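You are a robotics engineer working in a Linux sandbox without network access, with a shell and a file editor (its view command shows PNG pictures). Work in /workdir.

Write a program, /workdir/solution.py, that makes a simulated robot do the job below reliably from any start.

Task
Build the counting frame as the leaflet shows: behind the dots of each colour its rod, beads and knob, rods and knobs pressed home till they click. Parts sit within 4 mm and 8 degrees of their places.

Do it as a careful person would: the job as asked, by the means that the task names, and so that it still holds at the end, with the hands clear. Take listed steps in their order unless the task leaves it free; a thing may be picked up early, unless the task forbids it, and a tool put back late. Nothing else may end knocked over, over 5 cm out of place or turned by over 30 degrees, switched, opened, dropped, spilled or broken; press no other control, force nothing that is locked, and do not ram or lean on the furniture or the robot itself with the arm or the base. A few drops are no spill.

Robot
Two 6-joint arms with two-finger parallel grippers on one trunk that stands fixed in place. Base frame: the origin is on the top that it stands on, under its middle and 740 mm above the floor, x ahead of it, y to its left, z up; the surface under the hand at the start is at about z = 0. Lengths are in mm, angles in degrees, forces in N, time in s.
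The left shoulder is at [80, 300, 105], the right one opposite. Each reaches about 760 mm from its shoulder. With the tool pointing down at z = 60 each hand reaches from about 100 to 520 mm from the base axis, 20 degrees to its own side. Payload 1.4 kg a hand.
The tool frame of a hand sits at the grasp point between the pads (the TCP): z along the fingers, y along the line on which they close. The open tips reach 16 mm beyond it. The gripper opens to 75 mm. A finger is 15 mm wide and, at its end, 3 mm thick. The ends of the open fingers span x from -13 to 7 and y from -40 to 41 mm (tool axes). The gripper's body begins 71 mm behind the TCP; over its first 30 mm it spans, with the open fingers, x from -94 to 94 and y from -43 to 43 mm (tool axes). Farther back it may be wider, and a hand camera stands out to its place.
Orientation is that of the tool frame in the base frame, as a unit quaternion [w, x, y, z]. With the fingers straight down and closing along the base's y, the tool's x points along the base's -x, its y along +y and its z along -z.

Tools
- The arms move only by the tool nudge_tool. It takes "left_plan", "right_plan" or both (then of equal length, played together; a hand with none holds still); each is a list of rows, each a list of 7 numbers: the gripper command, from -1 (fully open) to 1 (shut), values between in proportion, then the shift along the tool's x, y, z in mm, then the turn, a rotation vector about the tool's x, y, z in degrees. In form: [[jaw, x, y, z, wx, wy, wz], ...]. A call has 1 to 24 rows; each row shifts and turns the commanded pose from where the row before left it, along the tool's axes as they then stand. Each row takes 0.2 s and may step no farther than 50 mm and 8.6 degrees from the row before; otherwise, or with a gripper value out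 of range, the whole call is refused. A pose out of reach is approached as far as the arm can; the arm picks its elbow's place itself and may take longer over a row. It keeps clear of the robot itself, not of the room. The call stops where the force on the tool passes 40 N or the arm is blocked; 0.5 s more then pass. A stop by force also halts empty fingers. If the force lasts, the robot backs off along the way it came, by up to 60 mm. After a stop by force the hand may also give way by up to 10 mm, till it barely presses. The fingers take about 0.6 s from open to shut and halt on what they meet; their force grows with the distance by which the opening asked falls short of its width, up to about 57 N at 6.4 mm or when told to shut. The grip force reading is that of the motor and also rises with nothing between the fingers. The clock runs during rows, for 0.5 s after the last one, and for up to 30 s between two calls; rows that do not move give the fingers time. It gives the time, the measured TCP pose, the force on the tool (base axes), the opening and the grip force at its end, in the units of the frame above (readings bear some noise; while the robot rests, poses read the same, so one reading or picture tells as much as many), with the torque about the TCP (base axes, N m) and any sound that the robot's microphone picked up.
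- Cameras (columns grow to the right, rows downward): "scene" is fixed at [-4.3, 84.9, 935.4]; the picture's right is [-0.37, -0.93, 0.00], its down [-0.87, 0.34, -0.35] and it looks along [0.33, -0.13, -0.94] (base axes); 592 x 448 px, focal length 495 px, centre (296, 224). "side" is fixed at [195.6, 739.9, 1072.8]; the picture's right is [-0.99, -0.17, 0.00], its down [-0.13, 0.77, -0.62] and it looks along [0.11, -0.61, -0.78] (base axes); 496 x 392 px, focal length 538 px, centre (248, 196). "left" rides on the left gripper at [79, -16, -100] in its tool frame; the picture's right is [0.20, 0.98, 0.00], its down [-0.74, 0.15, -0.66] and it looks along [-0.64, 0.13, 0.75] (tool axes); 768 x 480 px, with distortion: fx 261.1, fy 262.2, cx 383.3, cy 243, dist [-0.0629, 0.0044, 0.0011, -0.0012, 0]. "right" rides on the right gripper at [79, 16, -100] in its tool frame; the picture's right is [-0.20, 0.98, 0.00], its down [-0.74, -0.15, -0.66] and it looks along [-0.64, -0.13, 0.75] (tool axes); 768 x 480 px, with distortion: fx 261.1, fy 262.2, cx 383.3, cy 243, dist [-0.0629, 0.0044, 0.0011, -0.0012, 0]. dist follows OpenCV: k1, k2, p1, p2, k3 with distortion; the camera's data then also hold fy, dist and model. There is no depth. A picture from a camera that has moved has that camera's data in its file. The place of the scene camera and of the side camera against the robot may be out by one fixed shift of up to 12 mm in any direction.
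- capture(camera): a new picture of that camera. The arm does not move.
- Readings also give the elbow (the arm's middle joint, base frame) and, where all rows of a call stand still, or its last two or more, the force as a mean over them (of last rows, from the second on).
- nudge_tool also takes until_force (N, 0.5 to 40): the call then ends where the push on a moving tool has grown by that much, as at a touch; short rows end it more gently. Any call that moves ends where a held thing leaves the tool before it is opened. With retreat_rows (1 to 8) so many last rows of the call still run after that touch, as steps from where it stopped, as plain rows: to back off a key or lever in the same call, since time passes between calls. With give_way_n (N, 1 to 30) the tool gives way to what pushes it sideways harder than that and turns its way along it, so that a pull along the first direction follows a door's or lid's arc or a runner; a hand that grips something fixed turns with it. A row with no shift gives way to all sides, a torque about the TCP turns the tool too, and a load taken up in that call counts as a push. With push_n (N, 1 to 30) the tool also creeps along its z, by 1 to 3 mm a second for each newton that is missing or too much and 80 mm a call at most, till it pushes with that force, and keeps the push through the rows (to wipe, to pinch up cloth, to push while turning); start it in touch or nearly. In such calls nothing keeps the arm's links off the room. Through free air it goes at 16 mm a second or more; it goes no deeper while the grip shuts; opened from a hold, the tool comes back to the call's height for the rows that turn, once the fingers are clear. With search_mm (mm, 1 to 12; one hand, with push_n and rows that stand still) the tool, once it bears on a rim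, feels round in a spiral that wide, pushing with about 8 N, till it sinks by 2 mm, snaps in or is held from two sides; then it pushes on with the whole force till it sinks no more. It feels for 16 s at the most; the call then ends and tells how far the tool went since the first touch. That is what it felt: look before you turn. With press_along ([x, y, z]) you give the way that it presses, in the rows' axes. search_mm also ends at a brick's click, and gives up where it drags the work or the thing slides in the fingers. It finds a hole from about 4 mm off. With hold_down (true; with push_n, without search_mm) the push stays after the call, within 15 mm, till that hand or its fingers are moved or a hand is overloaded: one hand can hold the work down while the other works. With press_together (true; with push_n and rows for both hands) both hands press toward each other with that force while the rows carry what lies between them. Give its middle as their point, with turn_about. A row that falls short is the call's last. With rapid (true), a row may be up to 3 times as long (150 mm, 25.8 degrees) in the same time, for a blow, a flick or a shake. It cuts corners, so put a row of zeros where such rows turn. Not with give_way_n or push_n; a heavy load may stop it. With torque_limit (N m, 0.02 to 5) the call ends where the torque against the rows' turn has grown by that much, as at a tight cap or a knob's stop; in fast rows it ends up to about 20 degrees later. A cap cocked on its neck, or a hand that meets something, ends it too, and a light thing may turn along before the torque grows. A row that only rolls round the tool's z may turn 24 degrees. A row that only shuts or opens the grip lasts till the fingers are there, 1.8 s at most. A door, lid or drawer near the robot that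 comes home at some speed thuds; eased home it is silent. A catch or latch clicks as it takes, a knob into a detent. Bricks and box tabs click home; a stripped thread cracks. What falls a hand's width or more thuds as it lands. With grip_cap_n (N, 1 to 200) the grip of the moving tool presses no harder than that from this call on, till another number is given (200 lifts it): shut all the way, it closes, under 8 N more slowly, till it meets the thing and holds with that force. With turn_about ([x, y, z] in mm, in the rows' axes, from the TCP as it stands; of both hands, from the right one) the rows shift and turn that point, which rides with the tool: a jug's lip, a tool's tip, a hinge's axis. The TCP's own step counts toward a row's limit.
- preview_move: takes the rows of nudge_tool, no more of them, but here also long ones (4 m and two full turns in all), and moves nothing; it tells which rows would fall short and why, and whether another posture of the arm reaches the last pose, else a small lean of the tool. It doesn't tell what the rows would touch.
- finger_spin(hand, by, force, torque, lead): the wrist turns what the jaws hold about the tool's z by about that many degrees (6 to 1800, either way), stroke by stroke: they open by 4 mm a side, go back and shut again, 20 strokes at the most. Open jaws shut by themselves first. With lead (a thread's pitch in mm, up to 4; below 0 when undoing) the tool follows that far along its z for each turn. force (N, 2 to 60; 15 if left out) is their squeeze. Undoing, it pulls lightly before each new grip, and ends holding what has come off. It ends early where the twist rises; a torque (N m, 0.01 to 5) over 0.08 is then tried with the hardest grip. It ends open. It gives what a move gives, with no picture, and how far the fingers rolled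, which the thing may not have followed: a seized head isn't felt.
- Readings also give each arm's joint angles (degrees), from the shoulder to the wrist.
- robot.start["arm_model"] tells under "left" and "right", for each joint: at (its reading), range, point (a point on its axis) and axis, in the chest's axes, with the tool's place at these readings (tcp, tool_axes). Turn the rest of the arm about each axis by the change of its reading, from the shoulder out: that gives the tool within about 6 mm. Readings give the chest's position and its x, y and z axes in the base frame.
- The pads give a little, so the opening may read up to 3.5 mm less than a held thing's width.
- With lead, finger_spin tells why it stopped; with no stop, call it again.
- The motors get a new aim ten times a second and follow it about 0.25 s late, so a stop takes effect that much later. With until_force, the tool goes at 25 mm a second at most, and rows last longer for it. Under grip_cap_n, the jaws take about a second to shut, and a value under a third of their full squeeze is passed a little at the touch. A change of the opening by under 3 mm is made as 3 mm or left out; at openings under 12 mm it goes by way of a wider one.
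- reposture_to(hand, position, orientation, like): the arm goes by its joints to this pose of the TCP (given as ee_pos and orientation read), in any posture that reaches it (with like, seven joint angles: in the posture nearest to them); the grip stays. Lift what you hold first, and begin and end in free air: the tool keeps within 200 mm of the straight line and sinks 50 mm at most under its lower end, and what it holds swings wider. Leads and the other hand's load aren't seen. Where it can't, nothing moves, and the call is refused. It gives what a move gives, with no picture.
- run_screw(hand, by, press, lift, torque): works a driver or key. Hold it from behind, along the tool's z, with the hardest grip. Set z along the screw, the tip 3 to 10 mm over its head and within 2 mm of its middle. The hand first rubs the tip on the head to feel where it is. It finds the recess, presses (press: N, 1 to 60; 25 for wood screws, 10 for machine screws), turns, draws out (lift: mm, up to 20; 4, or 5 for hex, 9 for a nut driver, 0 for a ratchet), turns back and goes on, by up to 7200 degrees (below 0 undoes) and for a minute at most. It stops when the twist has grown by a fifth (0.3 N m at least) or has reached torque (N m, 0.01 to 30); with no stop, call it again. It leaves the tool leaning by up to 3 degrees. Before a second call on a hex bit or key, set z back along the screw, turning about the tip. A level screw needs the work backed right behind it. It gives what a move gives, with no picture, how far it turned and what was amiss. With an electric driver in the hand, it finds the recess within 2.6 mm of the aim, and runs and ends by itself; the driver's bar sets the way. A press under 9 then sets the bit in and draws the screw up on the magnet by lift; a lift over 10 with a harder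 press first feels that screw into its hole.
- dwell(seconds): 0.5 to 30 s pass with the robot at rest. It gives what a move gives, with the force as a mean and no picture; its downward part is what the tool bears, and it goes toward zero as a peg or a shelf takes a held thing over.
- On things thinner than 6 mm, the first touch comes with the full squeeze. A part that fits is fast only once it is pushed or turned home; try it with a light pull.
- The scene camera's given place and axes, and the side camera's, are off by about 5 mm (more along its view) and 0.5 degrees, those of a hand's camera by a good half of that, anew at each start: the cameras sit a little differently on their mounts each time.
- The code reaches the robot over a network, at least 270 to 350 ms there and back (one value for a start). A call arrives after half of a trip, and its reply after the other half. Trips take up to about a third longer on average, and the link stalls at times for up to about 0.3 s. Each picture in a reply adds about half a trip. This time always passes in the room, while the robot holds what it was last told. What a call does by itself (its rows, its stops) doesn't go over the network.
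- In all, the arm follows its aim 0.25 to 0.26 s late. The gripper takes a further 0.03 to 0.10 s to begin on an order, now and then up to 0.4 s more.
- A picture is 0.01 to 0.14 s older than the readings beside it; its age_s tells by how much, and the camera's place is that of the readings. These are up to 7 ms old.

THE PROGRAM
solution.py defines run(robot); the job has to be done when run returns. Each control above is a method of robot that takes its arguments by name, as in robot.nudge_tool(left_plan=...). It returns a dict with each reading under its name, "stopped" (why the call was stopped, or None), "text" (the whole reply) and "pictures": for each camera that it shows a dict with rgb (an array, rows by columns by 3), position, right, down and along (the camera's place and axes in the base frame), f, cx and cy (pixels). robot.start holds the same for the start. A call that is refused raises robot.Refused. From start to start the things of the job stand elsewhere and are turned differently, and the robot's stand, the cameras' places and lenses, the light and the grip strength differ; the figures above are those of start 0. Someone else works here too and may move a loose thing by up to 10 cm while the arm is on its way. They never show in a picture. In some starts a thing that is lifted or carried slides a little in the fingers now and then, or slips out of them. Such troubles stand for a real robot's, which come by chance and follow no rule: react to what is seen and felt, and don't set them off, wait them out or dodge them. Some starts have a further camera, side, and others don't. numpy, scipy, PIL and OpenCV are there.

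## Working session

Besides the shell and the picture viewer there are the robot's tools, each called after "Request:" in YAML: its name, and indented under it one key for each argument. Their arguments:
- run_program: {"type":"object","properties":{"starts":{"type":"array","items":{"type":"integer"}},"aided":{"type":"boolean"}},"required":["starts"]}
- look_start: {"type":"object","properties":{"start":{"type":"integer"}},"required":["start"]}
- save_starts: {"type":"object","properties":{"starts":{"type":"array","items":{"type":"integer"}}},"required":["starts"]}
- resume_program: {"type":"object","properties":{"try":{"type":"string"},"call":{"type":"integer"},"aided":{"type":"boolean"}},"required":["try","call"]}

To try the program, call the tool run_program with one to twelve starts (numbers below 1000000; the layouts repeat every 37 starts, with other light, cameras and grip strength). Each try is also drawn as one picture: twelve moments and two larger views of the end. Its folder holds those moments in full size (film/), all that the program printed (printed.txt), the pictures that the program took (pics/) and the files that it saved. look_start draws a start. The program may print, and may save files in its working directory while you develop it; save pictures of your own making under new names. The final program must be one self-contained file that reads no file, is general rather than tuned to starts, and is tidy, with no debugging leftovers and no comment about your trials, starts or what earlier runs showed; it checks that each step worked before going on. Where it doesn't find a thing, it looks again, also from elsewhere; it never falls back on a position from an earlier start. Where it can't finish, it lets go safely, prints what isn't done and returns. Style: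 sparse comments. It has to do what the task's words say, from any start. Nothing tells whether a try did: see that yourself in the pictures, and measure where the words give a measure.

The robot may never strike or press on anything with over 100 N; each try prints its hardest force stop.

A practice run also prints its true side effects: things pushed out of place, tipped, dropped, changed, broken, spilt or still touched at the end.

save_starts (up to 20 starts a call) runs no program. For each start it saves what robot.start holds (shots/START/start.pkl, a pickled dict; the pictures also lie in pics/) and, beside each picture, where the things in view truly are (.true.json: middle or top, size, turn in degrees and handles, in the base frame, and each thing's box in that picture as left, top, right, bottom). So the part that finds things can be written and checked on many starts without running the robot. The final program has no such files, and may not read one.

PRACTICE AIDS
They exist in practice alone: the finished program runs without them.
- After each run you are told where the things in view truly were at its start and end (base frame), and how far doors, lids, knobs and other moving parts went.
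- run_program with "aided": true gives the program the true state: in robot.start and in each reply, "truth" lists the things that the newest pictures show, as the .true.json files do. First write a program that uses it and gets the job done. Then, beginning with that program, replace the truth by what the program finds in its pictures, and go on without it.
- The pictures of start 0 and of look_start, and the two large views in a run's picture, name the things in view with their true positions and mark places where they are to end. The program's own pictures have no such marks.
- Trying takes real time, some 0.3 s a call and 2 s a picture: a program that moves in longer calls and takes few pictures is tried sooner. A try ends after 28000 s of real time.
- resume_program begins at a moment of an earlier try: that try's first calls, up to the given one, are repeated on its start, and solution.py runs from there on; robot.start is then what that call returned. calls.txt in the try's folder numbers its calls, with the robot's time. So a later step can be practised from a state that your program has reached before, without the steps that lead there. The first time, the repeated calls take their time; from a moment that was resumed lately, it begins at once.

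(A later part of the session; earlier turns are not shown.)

```bash
cd /workdir && cat p6_work.py
```

```text
    # ------------------------------------------------------------ looking closely

    def sight_part(self, arm, part, reach):
        """Bring a loose part's place up to date by the hand's camera."""
        view = arm.look()
        fit = sight_racked(view, part) if part.kind == "rod" else sight_loose(view, part, reach, part.tipped is not None)
        LOG(view, 'part %s %.2f %.2f' % (part.name, fit.share, fit.shown), (part, fit))  #DBG
        if fit.share < 0.5 or fit.shown < 0.3:
            raise Trouble("the %s is not where it was" % part.name)
        print('  seen', fit.T[:3, 3] - part.place, round(fit.share, 2), round(fit.shown, 2), fit.T[:2, 2] * 57 if part.kind == 'rod' else '')  #DBG
        part.T = fit.T if part.kind == "rod" else pose(fit.T[:3, 3])

    def sight_held(self, arm, view):
        """Bring the held part's place in the hand up to date; it may have slid or swung since it was taken."""
        held, tool = arm.held, arm.tool
        if not arm.gripping:
            raise Trouble("the %s has left the hand" % held.name)
        if held.kind == "rod":
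            foot = -inv(arm.taken)[2, 3] * UP
            outline = functools.partial(rod_outline, held.colour, foot=foot, high=-foot[2] - 18)
            T, G = tool @ arm.taken @ pose(-foot), lattice((16, 1), (16, 0.7))
            guesses = T @ pose(G[:, :1] * UP) @ pose([0, 0, 0], turn(1, G[:, 1]))
            view = view.whole()
            tip, peg = (view.match(lambda eye: outline(eye)[end], guesses, 3) for end in (slice(2, 4), slice(4, None)))
            start = guesses[np.argmax(6 * tip + peg - 0.3 * norm(G, axis=1))]
            fit = view.fit(outline, T, [0.4, 0.6, 2.5, 0.7, 6, 0.01], start, (3, 2, 2), 1)
        else:
            foot, outline = np.zeros(3), functools.partial(held_outline, held, arm.width)
            start = view.best_of(outline, tool @ held.T @ pose(lattice((8, 1), (0, 1), (8, 1))))
            fit = view.fit(outline, tool @ arm.taken, [3, 0.7, 3, 0.01, 0.01, 0.01], start, (4, 3, 2), 0.15)
        if fit.share > 0.3:
            held.T = inv(tool) @ fit.T @ pose(foot)
        LOG(view, 'held %s %.2f %.2f' % (held.name, fit.share, fit.shown), (held, fit), taken=arm.taken)  #DBG

    def sight_board(self, view, reach):
        view = view.without(self.room.built())
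        fit = view.search(self.board_outline, self.site, [4, 4, 3, 0.6, 0.6, 1.5], view.swung(self.site, reach, 0.6), 3)
        if fit.found > 30 and fit.share > 0.55:
            self.set_board(fit.T)
            return True
        print('  board lost', fit.found, fit.seen)  #DBG
        return False

    def sight_entry(self, arm, step, E, reach=2, touching=False):
        """The entry E anew, seen in the same picture as the held part. Its x is the way that the camera looks."""
        view = arm.look()
        if touching:
            LOG(view, 'touch ' + step.name)  #DBG
        else:
            self.sight_held(arm, view)
        if step is arm.source:
            return E
        view = view.without([arm.load])
        seen = self.sight_board(view, reach)
        top = self.site @ pose(entry(step))
        LOGS[-1]['more'].update(site=self.site, top0=top, E=E)  #DBG
        if step.kind != "rod":
            def outline(eye):
                shaft = tube_outline(step.colour, eye, np.zeros(3), ROD_RADIUS, -40, -PEG_LENGTH, [])
                return peg_outline(step.colour, eye) + (shaft if step.kind == "bead" else [])

            start = view.best_of(outline, around(top, 6, 1), 2.5)
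            peg = view.fit(outline, top, [1.5, 1.5, 1, 0.3, 0.3, 0.01], start, (3, 2, 2), 0.5)
            print('  peg', peg.T[:3, 3] - top[:3, 3], peg.found, peg.seen)  #DBG
            if peg.found >= 10 and peg.share > 0.55:
                top, seen = peg.T, True
        LOGS[-1]['more'].update(top=top)  #DBG
        if not seen and not touching:
            raise Trouble("the board is not where it was")
        return pose(top[:3, 3], align(E[:3, 2], self.site[:3, 2]) @ E[:3, :3])

    def is_seated(self, view, step):
        self.sight_board(view, 3)
        eye, part = view.T[:3, 3], step.at(self.site @ step.T)
        before = [p for p in self.room.built() if p.colour != step.colour and norm((p.place - eye)[:2]) < norm((part.place - eye)[:2])]
        LOG(view, 'seat %s %.2f' % (step.name, view.without(before).painted(part)), (part, part))  #DBG
        print('  painted', step.name, round(float(view.without(before).painted(part)), 2))  #DBG
        return view.without(before).painted(part) > 0.8

    def unseated(self, arm, steps):
        """Those of these parts that do not show on their seats, from here or from other sides."""
        middle = apply(self.room.board, np.mean([step.place for step in steps], 0))
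        for tries in range(4):
            if tries:
                postures = self.room.lookouts(arm, [middle], (150, 330), 0.3, True)
                if not len(postures):
                    break
                self.room.travel(arm, postures[0])
            view = arm.look()
            steps = [step for step in steps if not self.is_seated(view, step)]
            if not steps:
                break
        return steps

    # ------------------------------------------------------------ handling

    def approach(self, arm, goal, standoffs, skip):
        """Travel to the first easy one of these standoffs (back, up) from a pose."""
        runs = np.array([[backed(goal, back * s, up * (0.6 + 0.4 * s)) for s in (0.3, 0.65, 1)] for back, up in standoffs])
        burdens = self.room.burden(arm, runs, arm.opening if arm.held is None else arm.width, arm.held, skip)
        if np.isinf(burdens).all():
            raise Trouble("no room to approach")
        self.room.travel(arm, arm.kin.inverse(runs[np.argmin(burdens + 3 * np.arange(len(runs))), -1]))

    def reach_for(self, grasp):
        """Bring the open fingers round a loose part, by sight."""
        arm, part = grasp.arm, grasp.part

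        def goal():
            return grasp_of(part, grasp.R, grasp.rise)

        arm.opening = OPENING[part.kind]
        self.approach(arm, goal(), [(65, 30), (45, 25)] if part.kind == "rod" else [(25, 70), (10, 50)], [part])
        self.sight_part(arm, part, 16)
        arm.glide(backed(goal(), 28, 8) if part.kind == "rod" else backed(goal(), 4, 28), 10)
        self.sight_part(arm, part, 4)
        if self.room.clearance(arm, arm.kin.inverse(goal()[None]), arm.opening, None, [part], True)[0] < -3:
            raise Trouble("no room for the fingers at the %s" % part.name)
        arm.glide(goal(), free=False)
        for last in (False, False, False, False, True):
            if part.kind != "rod":
                self.sight_part(arm, part, 2)
            miss = apply(inv(arm.tool), goal()[:3, 3])
            print('  miss', miss)  #DBG
            if norm(miss / LEEWAY[part.kind]) < (2 if last else 1):
                return
            if last or norm(miss) > 12:
                arm.glide(shifted(arm.tool, 25 * UP))
                raise Trouble("something keeps the fingers from the %s" % part.name)
            arm.inch(np.zeros(3), [goal()[:3, 3]], True)

    def shut(self, arm, part):
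        """Shut the fingers. On a bead they begin anew and at its very skin each time, lest the grip overshoot."""
        if part.kind != "bead":
            return arm.grip(0, 8, grip_cap_n=200)
        for tries, cap in enumerate(SQUEEZES):
            if tries:
                arm.grip(OPENING["bead"], 1)
            arm.grip(2 * BEAD_RADIUS - 0.7, 2, grip_cap_n=SQUEEZES[0])
            arm.grip(0, grip_cap_n=cap)
            say(arm, '  cap %.1f' % cap)  #DBG
            if arm.width < 2 * BEAD_RADIUS - (3.7 if tries < 3 else 2.7):
                return

    def pick(self, grasp):
        arm, part = grasp.arm, grasp.part
        self.use(arm)
        self.failed.append(grasp)
        self.reach_for(grasp)
        before = inv(arm.tool) @ part.T
        axis = unit(before[:3, 2] * [1, 0, 1])
        origin = apply(before, grip_height(part) * UP) * [1, 0, 1] - grip_height(part) * axis
        self.shut(arm, part)
        say(arm, 'shut %s' % before[:3, 3])  #DBG
        arm.held = part.at(pose(origin, np.c_[np.cross([0, 1, 0], axis), [0, 1, 0], axis]))
        arm.taken, arm.source = arm.held.T, arm.load
        if not arm.gripping:
            self.let_go(arm)
            raise Trouble("the fingers missed the %s" % part.name)
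        self.room.loose.remove(part)
        arm.glide(shifted(arm.tool, 32 * part.T[:3, 2]), 5)
        self.sight_held(arm, arm.look())
        self.failed.pop()
        print('  held', arm.held.place - origin, angle(axis, arm.held.T[:3, 2]))  #DBG

    def let_go(self, arm):
        kind, arm.held = arm.held.kind, None
        arm.grip(RELEASE[kind])

    def set_down(self, arm, spots):
        """Stand the held part on the easiest of these spots; one that sits high in the hand is let go just over it."""
        for fall in (0, 6, 12, 20):
            poses = np.array([pose(spot.place + fall * UP, turn(2, YAWS)) for spot in spots]).reshape(-1, 4, 4) @ inv(arm.held.T)
            burdens = self.room.burden(arm, np.stack([backed(poses, 10, 50), poses], 1), RELEASE[arm.held.kind], arm.held)
            if np.isfinite(burdens).any():
                goal = poses[burdens.argmin()]
                self.approach(arm, goal, [(10, 50)], [])
                arm.glide(shifted(goal, -UP), 4, False)
                self.let_go(arm)
                self.room.loose.append(spots[burdens.argmin() // len(YAWS)])
                return arm.glide(backed(goal, 10, 50))
        raise Trouble("no free spot for the %s" % arm.held.name)

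    def stand_up(self, bead):
        """Take a bead that has tipped over across its bore, and let it go turned as far upright as may be."""
        bead.T = shifted(bead.T, (BEAD_RADIUS - bead.below) * UP)
        bores = bead.tipped @ attitude(YAWS, TILTS[:, None])
        tips = np.degrees(np.arccos(abs(bores @ attitude(0, TILTS)[:, 2].T).clip(0, 1)))
        spots = [spot.at(shifted(spot.T, (BEAD_RADIUS - bead.below) * UP)) for spot in self.room.spots(bead)]
        options = []
        for arm in self.arms:
            taking = (self.pick_burdens(arm, bead) + (15 * bores[..., 1]) ** 2)[..., None] + (tips / 6) ** 2
            for spot in spots + [bead]:
                total = taking + self.pick_burdens(arm, spot).min(1) + 25 * (spot is bead)
                i, j, k = np.unravel_index(total.argmin(), total.shape)
                options.append((Grasp(total[i, j, k], arm, bead, attitude(YAWS[j], TILTS[i]), 0.0, spot), TILTS[k], tips[i, j, k]))
        grasp, tilt, left = min(options, key=lambda option: option[0].burden)
        print('== UP', bead.name, grasp.arm.side, 'burden %.0f' % grasp.burden, bead.place, 'tip %.0f' % angle(bead.tipped, UP), 'left %.0f' % left, 'tilts', angle(grasp.R[:, 2], -UP), tilt, grasp.via.place, CALLS[-1][0])  #DBG
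        if np.isinf(grasp.burden):
            raise Trouble("the %s lies on its side out of reach" % bead.name)
        self.pick(grasp)
        grasp.arm.held.T = pose(grasp.arm.held.place, attitude(0, tilt).T)
        self.set_down(grasp.arm, [grasp.via])
        self.survey()

    def put_back(self, arm):
        """Stand the held rod in its hole in the rack again."""
        rod, depth = arm.source, RACK_TOP - RACK_FLOOR
        mouth = pose(apply(rod.T, depth * UP), turn(2, heading(rod.T[:3, 0])))
        leans = LEAN["rod"] * np.array([1, 0.6, 0.3, 0])
        poses = arm.carrying(mouth @ pose([0, 0, 0], turn(1, leans)))
        burdens = self.room.burden(arm, np.stack([shifted(poses, 11 * UP), poses], 1), arm.width, arm.held)
        best = np.argmin(burdens - 8 * leans)
        print('  back burden', burdens, best)  #DBG
        self.approach(arm, poses[best], [(0, 24), (0, 16), (0, 11)], [])
        arm.clicked = False
        arm.glide(arm.carrying(self.slide_in(arm, rod, mouth, leans[best]) @ pose((3 - depth) * UP)), 2, False)
        print('  back', apply(inv(mouth), arm.load.tip))  #DBG
        self.let_go(arm)
        self.room.loose.append(rod)
        arm.glide(backed(arm.tool, 45, 25))

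    def hover(self, arm, step, E, offset, lean=0.0):
        """Bring the held part to this offset from its entry E, which is sighted anew and returned."""
        for rise in (6, 0, 0, 0):
            arm.glide(arm.carrying(E @ pose(offset + rise * UP, turn(1, lean))))
            E = self.sight_entry(arm, step, E)
            miss = apply(inv(E), arm.load.tip) - offset - rise * UP
            print('  hover', miss)  #DBG
            if not rise and norm(miss * [1, 1, 0.5]) < 2.2:
                break
        if norm(miss) > 6:
            raise Trouble("the %s cannot be held still over its place" % step.name)
        return E

    def thread(self, arm, step, E, depth):
        E = self.hover(arm, step, E, 6 * UP)
        for heights in ((4, -9), (-12,)):
            arm.inch(arm.held.tip, apply(E, np.outer(heights, UP)))
            miss = apply(inv(self.sight_entry(arm, step, E, 3)), arm.load.tip)
            print('  thread', miss)  #DBG
            aside = norm(miss[:2]) > (9 if miss[2] < -7.5 else 5.5)
            if miss[2] < -5 or aside:
                break
        if miss[2] > -5 or aside:
            raise Trouble("the %s does not go on its rod" % step.name)
        with contextlib.suppress(Trouble):
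            arm.glide(arm.carrying(E @ pose(-depth * UP)), 3, False)
        say(arm, '  down %s' % (apply(inv(E), arm.load.tip) + depth * UP))  #DBG
        LOG(arm.look(), 'down')  #DBG

    def caught(self, arm, E, level):
        """Whether the held part has sunk into its opening. A rod that has may have swung in the fingers."""
        held, miss = arm.held, apply(inv(E), arm.load.tip)
        if held.kind == "knob":
            return arm.clicked or miss[2] < level - 6 and norm(miss[:2]) < 7
        swung = pose([0, 0, 0], turn(1, np.degrees((miss[0] - np.clip(miss[0], -3.5, 3.5)) / norm(held.tip)))) @ held.T
        if arm.clicked or (inv(E) @ arm.tool @ swung)[2, 3] < level - 5 and abs(miss[1]) < 5:
            held.T = swung
            return True
        return False

    def slide_in(self, arm, step, E, lean):
        """Touch down leaning, short of the opening, slide on till the edge drops in, and straighten up.

        Returns the entry as the part has found it."""
        def missed(reach):
            entry_now = self.sight_entry(arm, step, E, reach, True)
            return entry_now, apply(inv(entry_now), arm.load.tip)

        bias, give = np.zeros(3), arm.give()
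        for sweep in SWEEP * (1 if step.kind == "rod" else 0.5):
            start = bias + sweep + [-3.5, 0, 0]
            E = self.hover(arm, step, E, start + 6 * UP, lean)
            arm.inch(arm.held.tip, apply(E, [start + 3 * UP, start - 2.5 * UP]))
            if apply(inv(E), arm.load.tip)[2] > 0.5:
                print('  high', apply(inv(E), arm.load.tip)[2], give)  #DBG
                arm.inch(arm.held.tip, apply(E, [start - (1 + 1.5 * give) * UP]))
            E, miss = missed(2)
            # One picture tells least along the line of sight; the height of a touch makes up for that.
            sight = E[:3, :3].T @ (arm.load.tip - apply(arm.tool, arm.lens()[:3, 3]))
            if miss[2] > bias[2]:
                bias = sight * miss[2] / sight[2]
            miss -= bias + sweep
            print('  touch', miss, 'level', bias[2], 'F', arm.reply[arm.side + '_force'])  #DBG
            if miss[0] < 3 and abs(miss[1]) < 3.2:
                stops = np.array([[0, 0, -0.5], [0, 0, -0.7], [0, 0, -1.2]]) * give
                stops[1:, :2] = [[max(miss[0], -1), 0], [7, 0]] - miss[:2]
                arm.inch(arm.held.tip, arm.load.tip + stops @ E[:3, :3].T)
                print('  slid', missed(2)[1] - bias, 'F', arm.reply[arm.side + '_force'])  #DBG
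                arm.glide(arm.carrying(pose(arm.load.tip + E[:3, 0] - (4 + 1.5 * give) * UP, E[:3, :3])), 2, False)
                E, miss = missed(3)
                print('  END', step.kind, miss, 'F', arm.reply[arm.side + '_force'], end=' ')  #DBG
                if self.caught(arm, E, np.clip(bias[2], 0, 2.5)):
                    print('IN')  #DBG
                    return pose(arm.load.tip, E[:3, :3]) @ pose((max(bias[2], 0) - miss[2]) * UP)
                print('--')  #DBG
                bias = sight * miss[2] / sight[2]
                miss -= bias
            bias *= min(1, 6 / max(norm(bias), 1))
            arm.glide(shifted(arm.tool, (7 - miss[2]) * UP), 3)
        raise Trouble("the %s does not find its way in" % step.name)

    def press(self, arm, seat):
        """Raise the push step by step, swaying a little against jamming, till the part clicks."""
        def aims(swings):
            return arm.as_read(arm.kin.inverse(arm.carrying(seat @ pose([0, 0, 0], rotation(swings)))))

        arm.glide(arm.carrying(seat), 2, False)
        push = arm.lead_for(arm.joints, -seat[:3, 2], arm.held.tip)
        for force, sway in ((8, 0), (14, 0), (20, 0), (20, 1.2), (26, 1), (26, 2), (33, 1), (33, 2)):
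            if not arm.clicked:
                s = np.linspace(0, 1, 24 if sway else 8)[:, None]
                path = aims(sway * np.sin(np.pi * s) * np.c_[np.cos(15 * s), np.sin(15 * s), 0 * s]) + force * push
                with contextlib.suppress(Trouble):
                    arm.send(path + (arm.aim - path[0]) * (1 - ramp(s, -0.1, 0.6)))
                say(arm, '  press %d %.1f' % (force, sway))  #DBG
        arm.send(np.linspace(arm.aim, aims(np.zeros(3)), 8))

    def press_home(self, arm, step, E, depth):
        for extra in (0, 4, 8):
            with contextlib.suppress(Trouble):
                self.press(arm, E @ pose(-(depth + extra) * UP))
            if arm.clicked:
                print('  home', apply(inv(E), arm.load.tip) + depth * UP)  #DBG
                return
            miss = apply(inv(self.sight_entry(arm, step, E, 3, True)), arm.load.tip)
            if not arm.gripping or miss[2] > -4 or norm(miss[:2]) > 9:
                raise Trouble("the %s is not in its place" % step.name)
        raise Trouble("the %s does not click" % step.name)

    def fit(self, arm, step):
        burden, yaw, depth = self.placing(arm, arm.held, step)
        if np.isinf(burden):
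            raise Trouble("no room to fit the %s" % step.name)
        column = [part for part in self.room.fitted if part.colour == step.colour]
        E = pose(apply(self.room.board, entry(step)), turn(2, yaw))
        self.approach(arm, arm.carrying(E @ pose([0, 0, 0], turn(1, LEAN[step.kind]))),
                      [(55, 30), (30, 26), (0, 24), (0, 16), (0, 11)], column)
        E, arm.clicked = self.sight_entry(arm, step, E, 5), False
        print('  fit burden %.0f yaw %.0f' % (burden, yaw), arm.joints)  #DBG
        try:
            if step.kind == "bead":
                self.thread(arm, step, E, depth)
            else:
                self.press_home(arm, step, self.slide_in(arm, step, E, LEAN[step.kind]), depth)
        except Trouble:
            if arm.gripping and not arm.clicked:
                arm.glide(shifted(arm.tool, max(E[2, 3] + 14 - arm.load.tip[2], 1) * UP), 3)
            if not arm.clicked and (arm.gripping or step.kind != "bead"):
                raise
        self.let_go(arm)
        if step.kind == "bead":
            arm.glide(shifted(arm.tool, np.clip(E[2, 3] + 25 - arm.tool[2, 3], 1, 30) * UP), 8)
        self.room.fitted.append(step)
        if step.kind == "bead" and self.unseated(arm, [step]):
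            self.room.fitted.pop()
            raise Trouble("the %s is not on its rod" % step.name)

    # ------------------------------------------------------------ the whole job

    def do(self, step):
        for _ in range(6):
            if step in self.room.fitted:
                return
            for arm in self.arms:
                if arm.held:
                    return self.fit(arm, step)
            parts = [part for part in self.room.loose if part.name == step.name]
            if parts and all(part.tipped is not None for part in parts):
                self.stand_up(parts[0])
                continue
            grasp = self.choose(step)
            print('==', step.name, grasp.arm.side, 'burden %.0f tilt %.0f' % (grasp.burden, angle(grasp.R[:, 2], -UP)), 'via %s %s' % (grasp.via.place, grasp.rise) if grasp.via else '', CALLS[-1][0], grasp.part.place)  #DBG
            self.pick(grasp)
            if grasp.via:
                self.set_down(grasp.arm, [grasp.via])
        raise Trouble("the %s cannot be brought to the board" % step.name)

    def empty_hands(self, step=None):
        """Put down what the hands hold, but for a rod that can still be fitted in this step."""
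        for arm in self.arms:
            if not arm.held:
                if arm.opening == 0:
                    arm.grip(min(arm.width + 12, 75))
            elif not arm.gripping:
                self.let_go(arm)
            elif arm.held.kind != "rod":
                self.set_down(arm, self.room.spots(arm.held))
            elif not step or np.isinf(self.placing(arm, arm.held, step)[0]):
                self.put_back(arm)

    def recover(self, step):
        """Put down what may sit badly in the hand, and find everything anew."""
        self.empty_hands(step)
        self.find_board()
        if not any(arm.held for arm in self.arms):
            arm = self.arms[int(self.room.board[1, 3] < 0)]
            lost = len(self.room.loose) + len(self.room.fitted) < len(self.steps)
            if lost and step.kind == "bead" and step not in self.room.fitted and not self.unseated(arm, [step]):
                self.room.fitted.append(step)
            self.survey()

    def insist(self, action, remedy):
        """Do something; after a trouble, apply the remedy and try again."""
        for tries in range(TRIES):
            try:
                if tries:
                    remedy()
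                return action()
            except Trouble as trouble:
                print("TROUBLE", trouble, CALLS[-1][0], len(LOGS))  #DBG
                if tries == TRIES - 1:
                    raise
                print("Trying again:", trouble)

    def find_site(self):
        self.room.right = spot_wall(self.find_board(), self.room.board)
        self.calibrate(False)

    def build(self):
        self.insist(self.fold_arms, lambda: None)
        self.insist(self.find_site, lambda: None)
        self.insist(self.survey, self.find_board)
        self.insist(lambda: self.calibrate(True), self.find_board)
        for step in self.steps:
            self.insist(lambda: self.do(step), lambda: self.recover(step))

    def finish(self):
        """Leave the hands empty and clear, and tell what isn't done."""
        for _ in range(2):
            with contextlib.suppress(Trouble):
                self.empty_hands()
        for arm in self.arms:
            with contextlib.suppress(Trouble):
                self.park(arm)
        missing = [step.name for step in self.steps if step not in self.room.fitted]
        print("Not done: " + ", ".join(missing) if missing else "The counting frame is built.")


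def run(robot):
    job = Job(robot)
    try:
        job.build()
    except Trouble as trouble:
        print("Giving up:", trouble)
    except Exception:  #DBG
        import traceback; show(traceback.format_exc()[-900:])  #DBG
    pickle.dump(LOGS, open('log.pkl', 'wb'))  #DBG
    pickle.dump(CALLS, open('calls.pkl', 'wb'))  #DBG
    job.finish()
```

```bash
cd /workdir && sed -n 205,300p p2_vision.py; cat xd.py; cat xs.py; cat t58.py; cat t25.py; cat ed.py; cat mk.sh; ls; ls runs 2>/dev/null | tail
```

```text
    def place(self):
        return self.T[:3, 3]

    @property
    def tip(self):
        return apply(self.T, -self.below * UP)

    def at(self, T):
        return Part(self.kind, self.colour, T)

    def outline(self, eye):
        return {"rod": rod_outline, "bead": bead_outline, "knob": knob_outline}[self.kind](self.colour, eye)

    def balls(self):
        if self.kind == "rod":
            return moved(self.T, string(5 * UP, (rod_length(self.colour) - 5) * UP, ROD_RADIUS + 0.5, 8))
        return np.array([[*self.place, self.radius]])

    def hull(self, eye):
        return apply(self.T, np.vstack([P for _, P, _ in self.outline(apply(inv(self.T), eye))]))


# ---------------------------------------------------------------- pictures

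TABLE_CHROMA = np.array([-0.09, -0.22])
CELL = 3.0
GROUND = np.stack(np.meshgrid(np.arange(20, 620, CELL), np.arange(-800, 560, CELL), [0.0], indexing="ij"), -1)[:, :, 0]


def balanced(chroma):
    """Chroma without the picture's colour cast, which the green table gives away."""
    off, cast = chroma[::4, ::4].reshape(-1, 2) - TABLE_CHROMA, np.zeros(2)
    for reach in (0.12, 0.08, 0.05):
        table = (abs(off - cast) < [reach, 1.4 * reach]).all(1) & (off.sum(1) < 0.1)
        if table.mean() > 0.04:
            cast = np.median(off[table], 0)
    return chroma - cast.astype(np.float32)


# The ways that a bead's bore may run.
BORES = np.vstack([UP] + [np.sin(tip) * spokes(round(45 * np.sin(tip))) + np.cos(tip) * UP for tip in np.radians(np.arange(8, 90, 8))])


class Fit:
    """A fitted pose, in the camera's frame (X) and the base frame (T), and how many outline points bear it out."""

    def __init__(self, X, T, information, seen, found):
        self.X, self.T, self.information, self.seen, self.found = X, T, information, seen.sum(), found.sum()
        self.share, self.shown = self.found / max(self.seen, 1), seen.mean()


class View:
    """A picture, its pixels sorted into kinds, and outlines fitted to it."""

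    def __init__(self, picture):
        self.focal = np.array([picture["f"], picture.get("fy", picture["f"])])
        self.middle = np.array([picture["cx"], picture["cy"]]) - 0.5
        self.dist = np.array(picture.get("dist", np.zeros(5)), float)
        axes = np.c_[picture["right"], picture["down"], picture["along"]]
        self.T = pose(picture["position"], Rotation.from_matrix(axes).as_matrix())
        self.raw = picture["rgb"]  #DBG
        self.rgb = cv2.GaussianBlur(np.asarray(picture["rgb"], np.float32), (0, 0), 0.6)
        log, value = np.log(self.rgb + 8), self.rgb.max(2)
        self.chroma = balanced(log[..., ::2] - log[..., 1:2])
        r, b = self.chroma[..., 0], self.chroma[..., 1]
        maps = {"red": ramp(r, 0.5, 0.8) * ramp(b, -0.75, -0.55),
                "yellow": ramp(-b, 0.7, 1.0) * ramp(r, -0.15, 0) * ramp(-r, -0.7, -0.5),
                "green": ramp(-r - b / 2, 0.28, 0.55) * ramp(-b, 0.1, 0.3) * ramp(-r, -0.08, 0.08),
                "blue": ramp(b - r, 0.05, 0.5) * ramp(b, -0.05, 0.12),
                "dark": 1.5 * np.log(160 / np.clip(value, 30, 160)),
                "hole": 1 - ramp(value / cv2.medianBlur(value.astype(np.uint8), 61).clip(1), 0.5, 0.8)}
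        maps["wood"] = ramp(r - b, 0.26, 0.4) * ramp(r, 0.01, 0.09) * (1 - maps["red"]) * (1 - maps["yellow"])
        self.maps = {kind: m.astype(np.float32) for kind, m in maps.items()}
        self.shape, self.soft = value.shape, {}
        self.clear = np.ones(self.shape, np.float32)

    def pixel(self, P):
        z = np.maximum(P[..., 2], 1e-3)
        x, y = P[..., 0] / z, P[..., 1] / z
        k1, k2, p1, p2, _ = self.dist
        r2 = np.minimum(x * x + y * y, 9)
        gain = 1 + k1 * r2 + k2 * r2 * r2
        u = x * gain + 2 * p1 * x * y + p2 * (r2 + 2 * x * x)
        v = y * gain + p1 * (r2 + 2 * y * y) + 2 * p2 * x * y
        return np.clip(np.stack([u, v], -1) * self.focal + self.middle, -3000, 3000)

    def project(self, points):
        return self.pixel(apply(inv(self.T), points))

    @staticmethod
    def sample(image, uv):
        uv = np.asarray(uv, np.float32)
        flat = uv.reshape(-1, uv.shape[-2], 2)
        return cv2.remap(image, flat, None, cv2.INTER_LINEAR).reshape(uv.shape[:-1] + image.shape[2:])

    def ground(self, image, z):
import pickle  #DBG
np.set_printoptions(precision=1, suppress=True, linewidth=200)  #DBG
LOGS, CALLS = [], []  #DBG
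def LOG(view, tag, what=None, **more):  #DBG
    LOGS.append(dict(tag=tag, time=CALLS[-1][0], png=cv2.imencode('.png', view.raw[..., ::-1])[1].tobytes(), T=view.T, focal=view.focal, middle=view.middle, dist=view.dist, truth=Spy.truth, held=getattr(view, 'note', None) and view.note['arm'].held and view.note['arm'].held.T, tool=getattr(view, 'note', {}).get('tool'), width=getattr(view, 'note', {}).get('width'), more=more, what=what and (what[0].kind, what[0].colour, what[1].T)))  #DBG
def extra(r):  #DBG
    return [l for l in r.get('text', '').split('\n') if l and not l.startswith(('stops so far', 'head pan', 'left_', 'right_', 'chest', 'time_s', 'left joints', 'right joints'))]  #DBG
def say(a, tag):  #DBG
    r = a.reply  #DBG
    print(tag, 'p', a.tool[:3, 3], 'F', r[a.side + '_force'], 'w', a.width, 'g', r[a.side + '_grasp_force'])  #DBG
OUT = open('debug.txt', 'a') if __name__ not in ('solution', '__main__', 'dbg') else None  #DBG
show = print  #DBG
def print(*a, **k):  #DBG
    show(*a, **k, file=OUT, flush=True)  #DBG
    if OUT and str(a[0]).startswith(('TROUBLE', 'Not done')) and 'purpose' not in str(a): show(*[str(x)[:90] for x in a])  #DBG
class Spy:  #DBG
    truth = None  #DBG
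    def __init__(self, robot): self.r = robot  #DBG
    def __getattr__(self, k): return getattr(self.r, k)  #DBG
    def capture(self, **k):  #DBG
        r = self.r.capture(**k); Spy.truth = r.get('truth'); return r  #DBG


_fit = Job.fit
RNG = np.random.default_rng()
def fit(self, arm, step):
    k = self.steps.index(step)
    if k in (4, 6, 7, 9, 10, 12) and not getattr(step, 'tested', 0):
        step.tested = 1
        burden, yaw, depth = self.placing(arm, arm.held, step)
        E = pose(apply(self.room.board, entry(step)), turn(2, yaw))
        goal = arm.kin.inverse(backed(arm.carrying(E), 30, 26))
        path, here = [], arm.joints
        for q, gap in self.room.route(arm, goal, arm.width):
            path += list(self.room.leg(here, q)[1:]); here = q
        aims, _ = arm.led(arm.rows_along(np.array(path), 24))
        P = arm.kin.forward(aims)[:, :3, 3]
        way = np.r_[0, np.cumsum(norm(np.diff(P, axis=0), axis=1))]
        n = int(np.searchsorted(way, RNG.uniform(0.1, 0.9) * way[-1]))
        if n > 8: arm.send(aims[:n - 8])
        real = arm.robot
        class Dropper:
            Refused = real.Refused
            start = real.start
            def nudge_tool(self, **k):
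                rows = k[arm.side + '_plan']
                for r in rows[min(n, 8):]: r[0] = -0.5
                return real.nudge_tool(**k)
        arm.robot = Dropper()
        print('DROP', step.name, P[n])
        try: arm.send(aims[max(n - 8, 0):n + 6])
        finally: arm.robot = real; arm.opening = 56
        raise Trouble('dropped on purpose')
    return _fit(self, arm, step)
Job.fit = fit
_steps = leaflet_steps
_build = Job.build
def build(self):
    self.insist(self.fold_arms, lambda: None)
    self.insist(self.find_site, lambda: None)
    self.insist(self.survey, self.find_board)
    self.insist(lambda: self.calibrate(True), self.find_board)
    for step in self.steps[:14]:
        self.insist(lambda: self.do(step), lambda: self.recover(step))
Job.build = build
from dbg import *
import sys,re
run=int(sys.argv[1]);ims=[]
for s in sys.argv[2:]:
    L=log(run,s)
    for m in re.finditer(r'TROUBLE (.*bead is not where it was|something keeps.*bead) (\S+) (\d+)',open(f'runs/{run:03d}_start{s}/debug.txt').read()):
        e=L[int(m.group(3))-1];v=view(e);p=Part(*e['what']);u=v.project(p.place[None])[0];w=90
        box=(int(np.clip(u[0]-w,0,768-2*w)),int(np.clip(u[1]-w,0,480-2*w)));box+=(box[0]+2*w,box[1]+2*w);k=1.25
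        im=crop(e,box,k);draw(v,im,p.outline,p.T,k=k,o=box[:2]);cv2.putText(im,'%s %d %s'%(s,e['time'],e['tag'][-9:]),(4,16),0,.5,(255,0,255),2);ims.append(im)
cv2.imwrite('v/a.png',grid(ims,7))
import sys
run=int(sys.argv[1])
for s in sys.argv[2:]:
    print('---',s)
    for b in open(f'runs/{run:03d}_start{s}/debug.txt').read().split('\n== ')[1:]:
        if 'TROUBLE' in b:
            L=[' '.join(l.split())[:110] for l in b.split('\n') if not l.startswith(('  peg','stock','  board')) and 'head pan' not in l]
            print(' ; '.join(L[:26]))
def sub(f, a, b, n=1):
    s=open(f).read()
    assert s.count(a)>=1, (f,a)
    assert n==0 or s.count(a)==n, (f,a,s.count(a))
    open(f,'w').write(s.replace(a,b))
def between(f, a, b, new):
    s=open(f).read()
    i=s.index(a); j=s.index(b,i+1) if b else len(s)
    open(f,'w').write(s[:i]+new+s[j:])
cd /workdir; cat p1_geom.py xd.py p2_vision.py p3_arm.py p4_room.py p5_job.py p6_work.py "$@" > solution.py; python3 -c "import solution"
ana.py
bak
cal.pkl
cal1.py
cal2.py
dbg.py
e.py
e1.py
e2.py
ed.py
explib.py
fing.py
kin.py
kin0.py
mk.sh
mont.py
o0.txt
o1.txt
p1_geom.py
p2_vision.py
p3_arm.py
p4_room.py
p5_job.py
p6_work.py
pics
rect.py
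runs
shots
solution.py
start0
t1.py
t10.py
t11.py
t12.py
t13.py
t14.py
t15.py
t16.py
t17.py
t18.py
t19.py
t2.py
t20.py
t21.py
t22.py
t23.py
t24.py
t25.py
t26.py
t27.py
t28.py
t29.py
t3.py
t30.py
t31.py
t32.py
t33.py
t34.py
t35.py
t36.py
t37.py
t38.py
t39.py
t4.py
t40.py
t41.py
t42.py
t43.py
t44.py
t45.py
t46.py
t47.py
t48.py
t49.py
t5.py
t50.py
t51.py
t52.py
t53.py
t54.py
t55.py
t56.py
t57.py
t58.py
t6.py
t7.py
t8.py
t9.py
tr.py
v
vis0.py
xb.py
xd.py
xg.py
xl.py
xs.py
042_start21
042_start30
042_start4
042_start7
043_start0
043_start15
043_start21
043_start30
043_start4
043_start7
```

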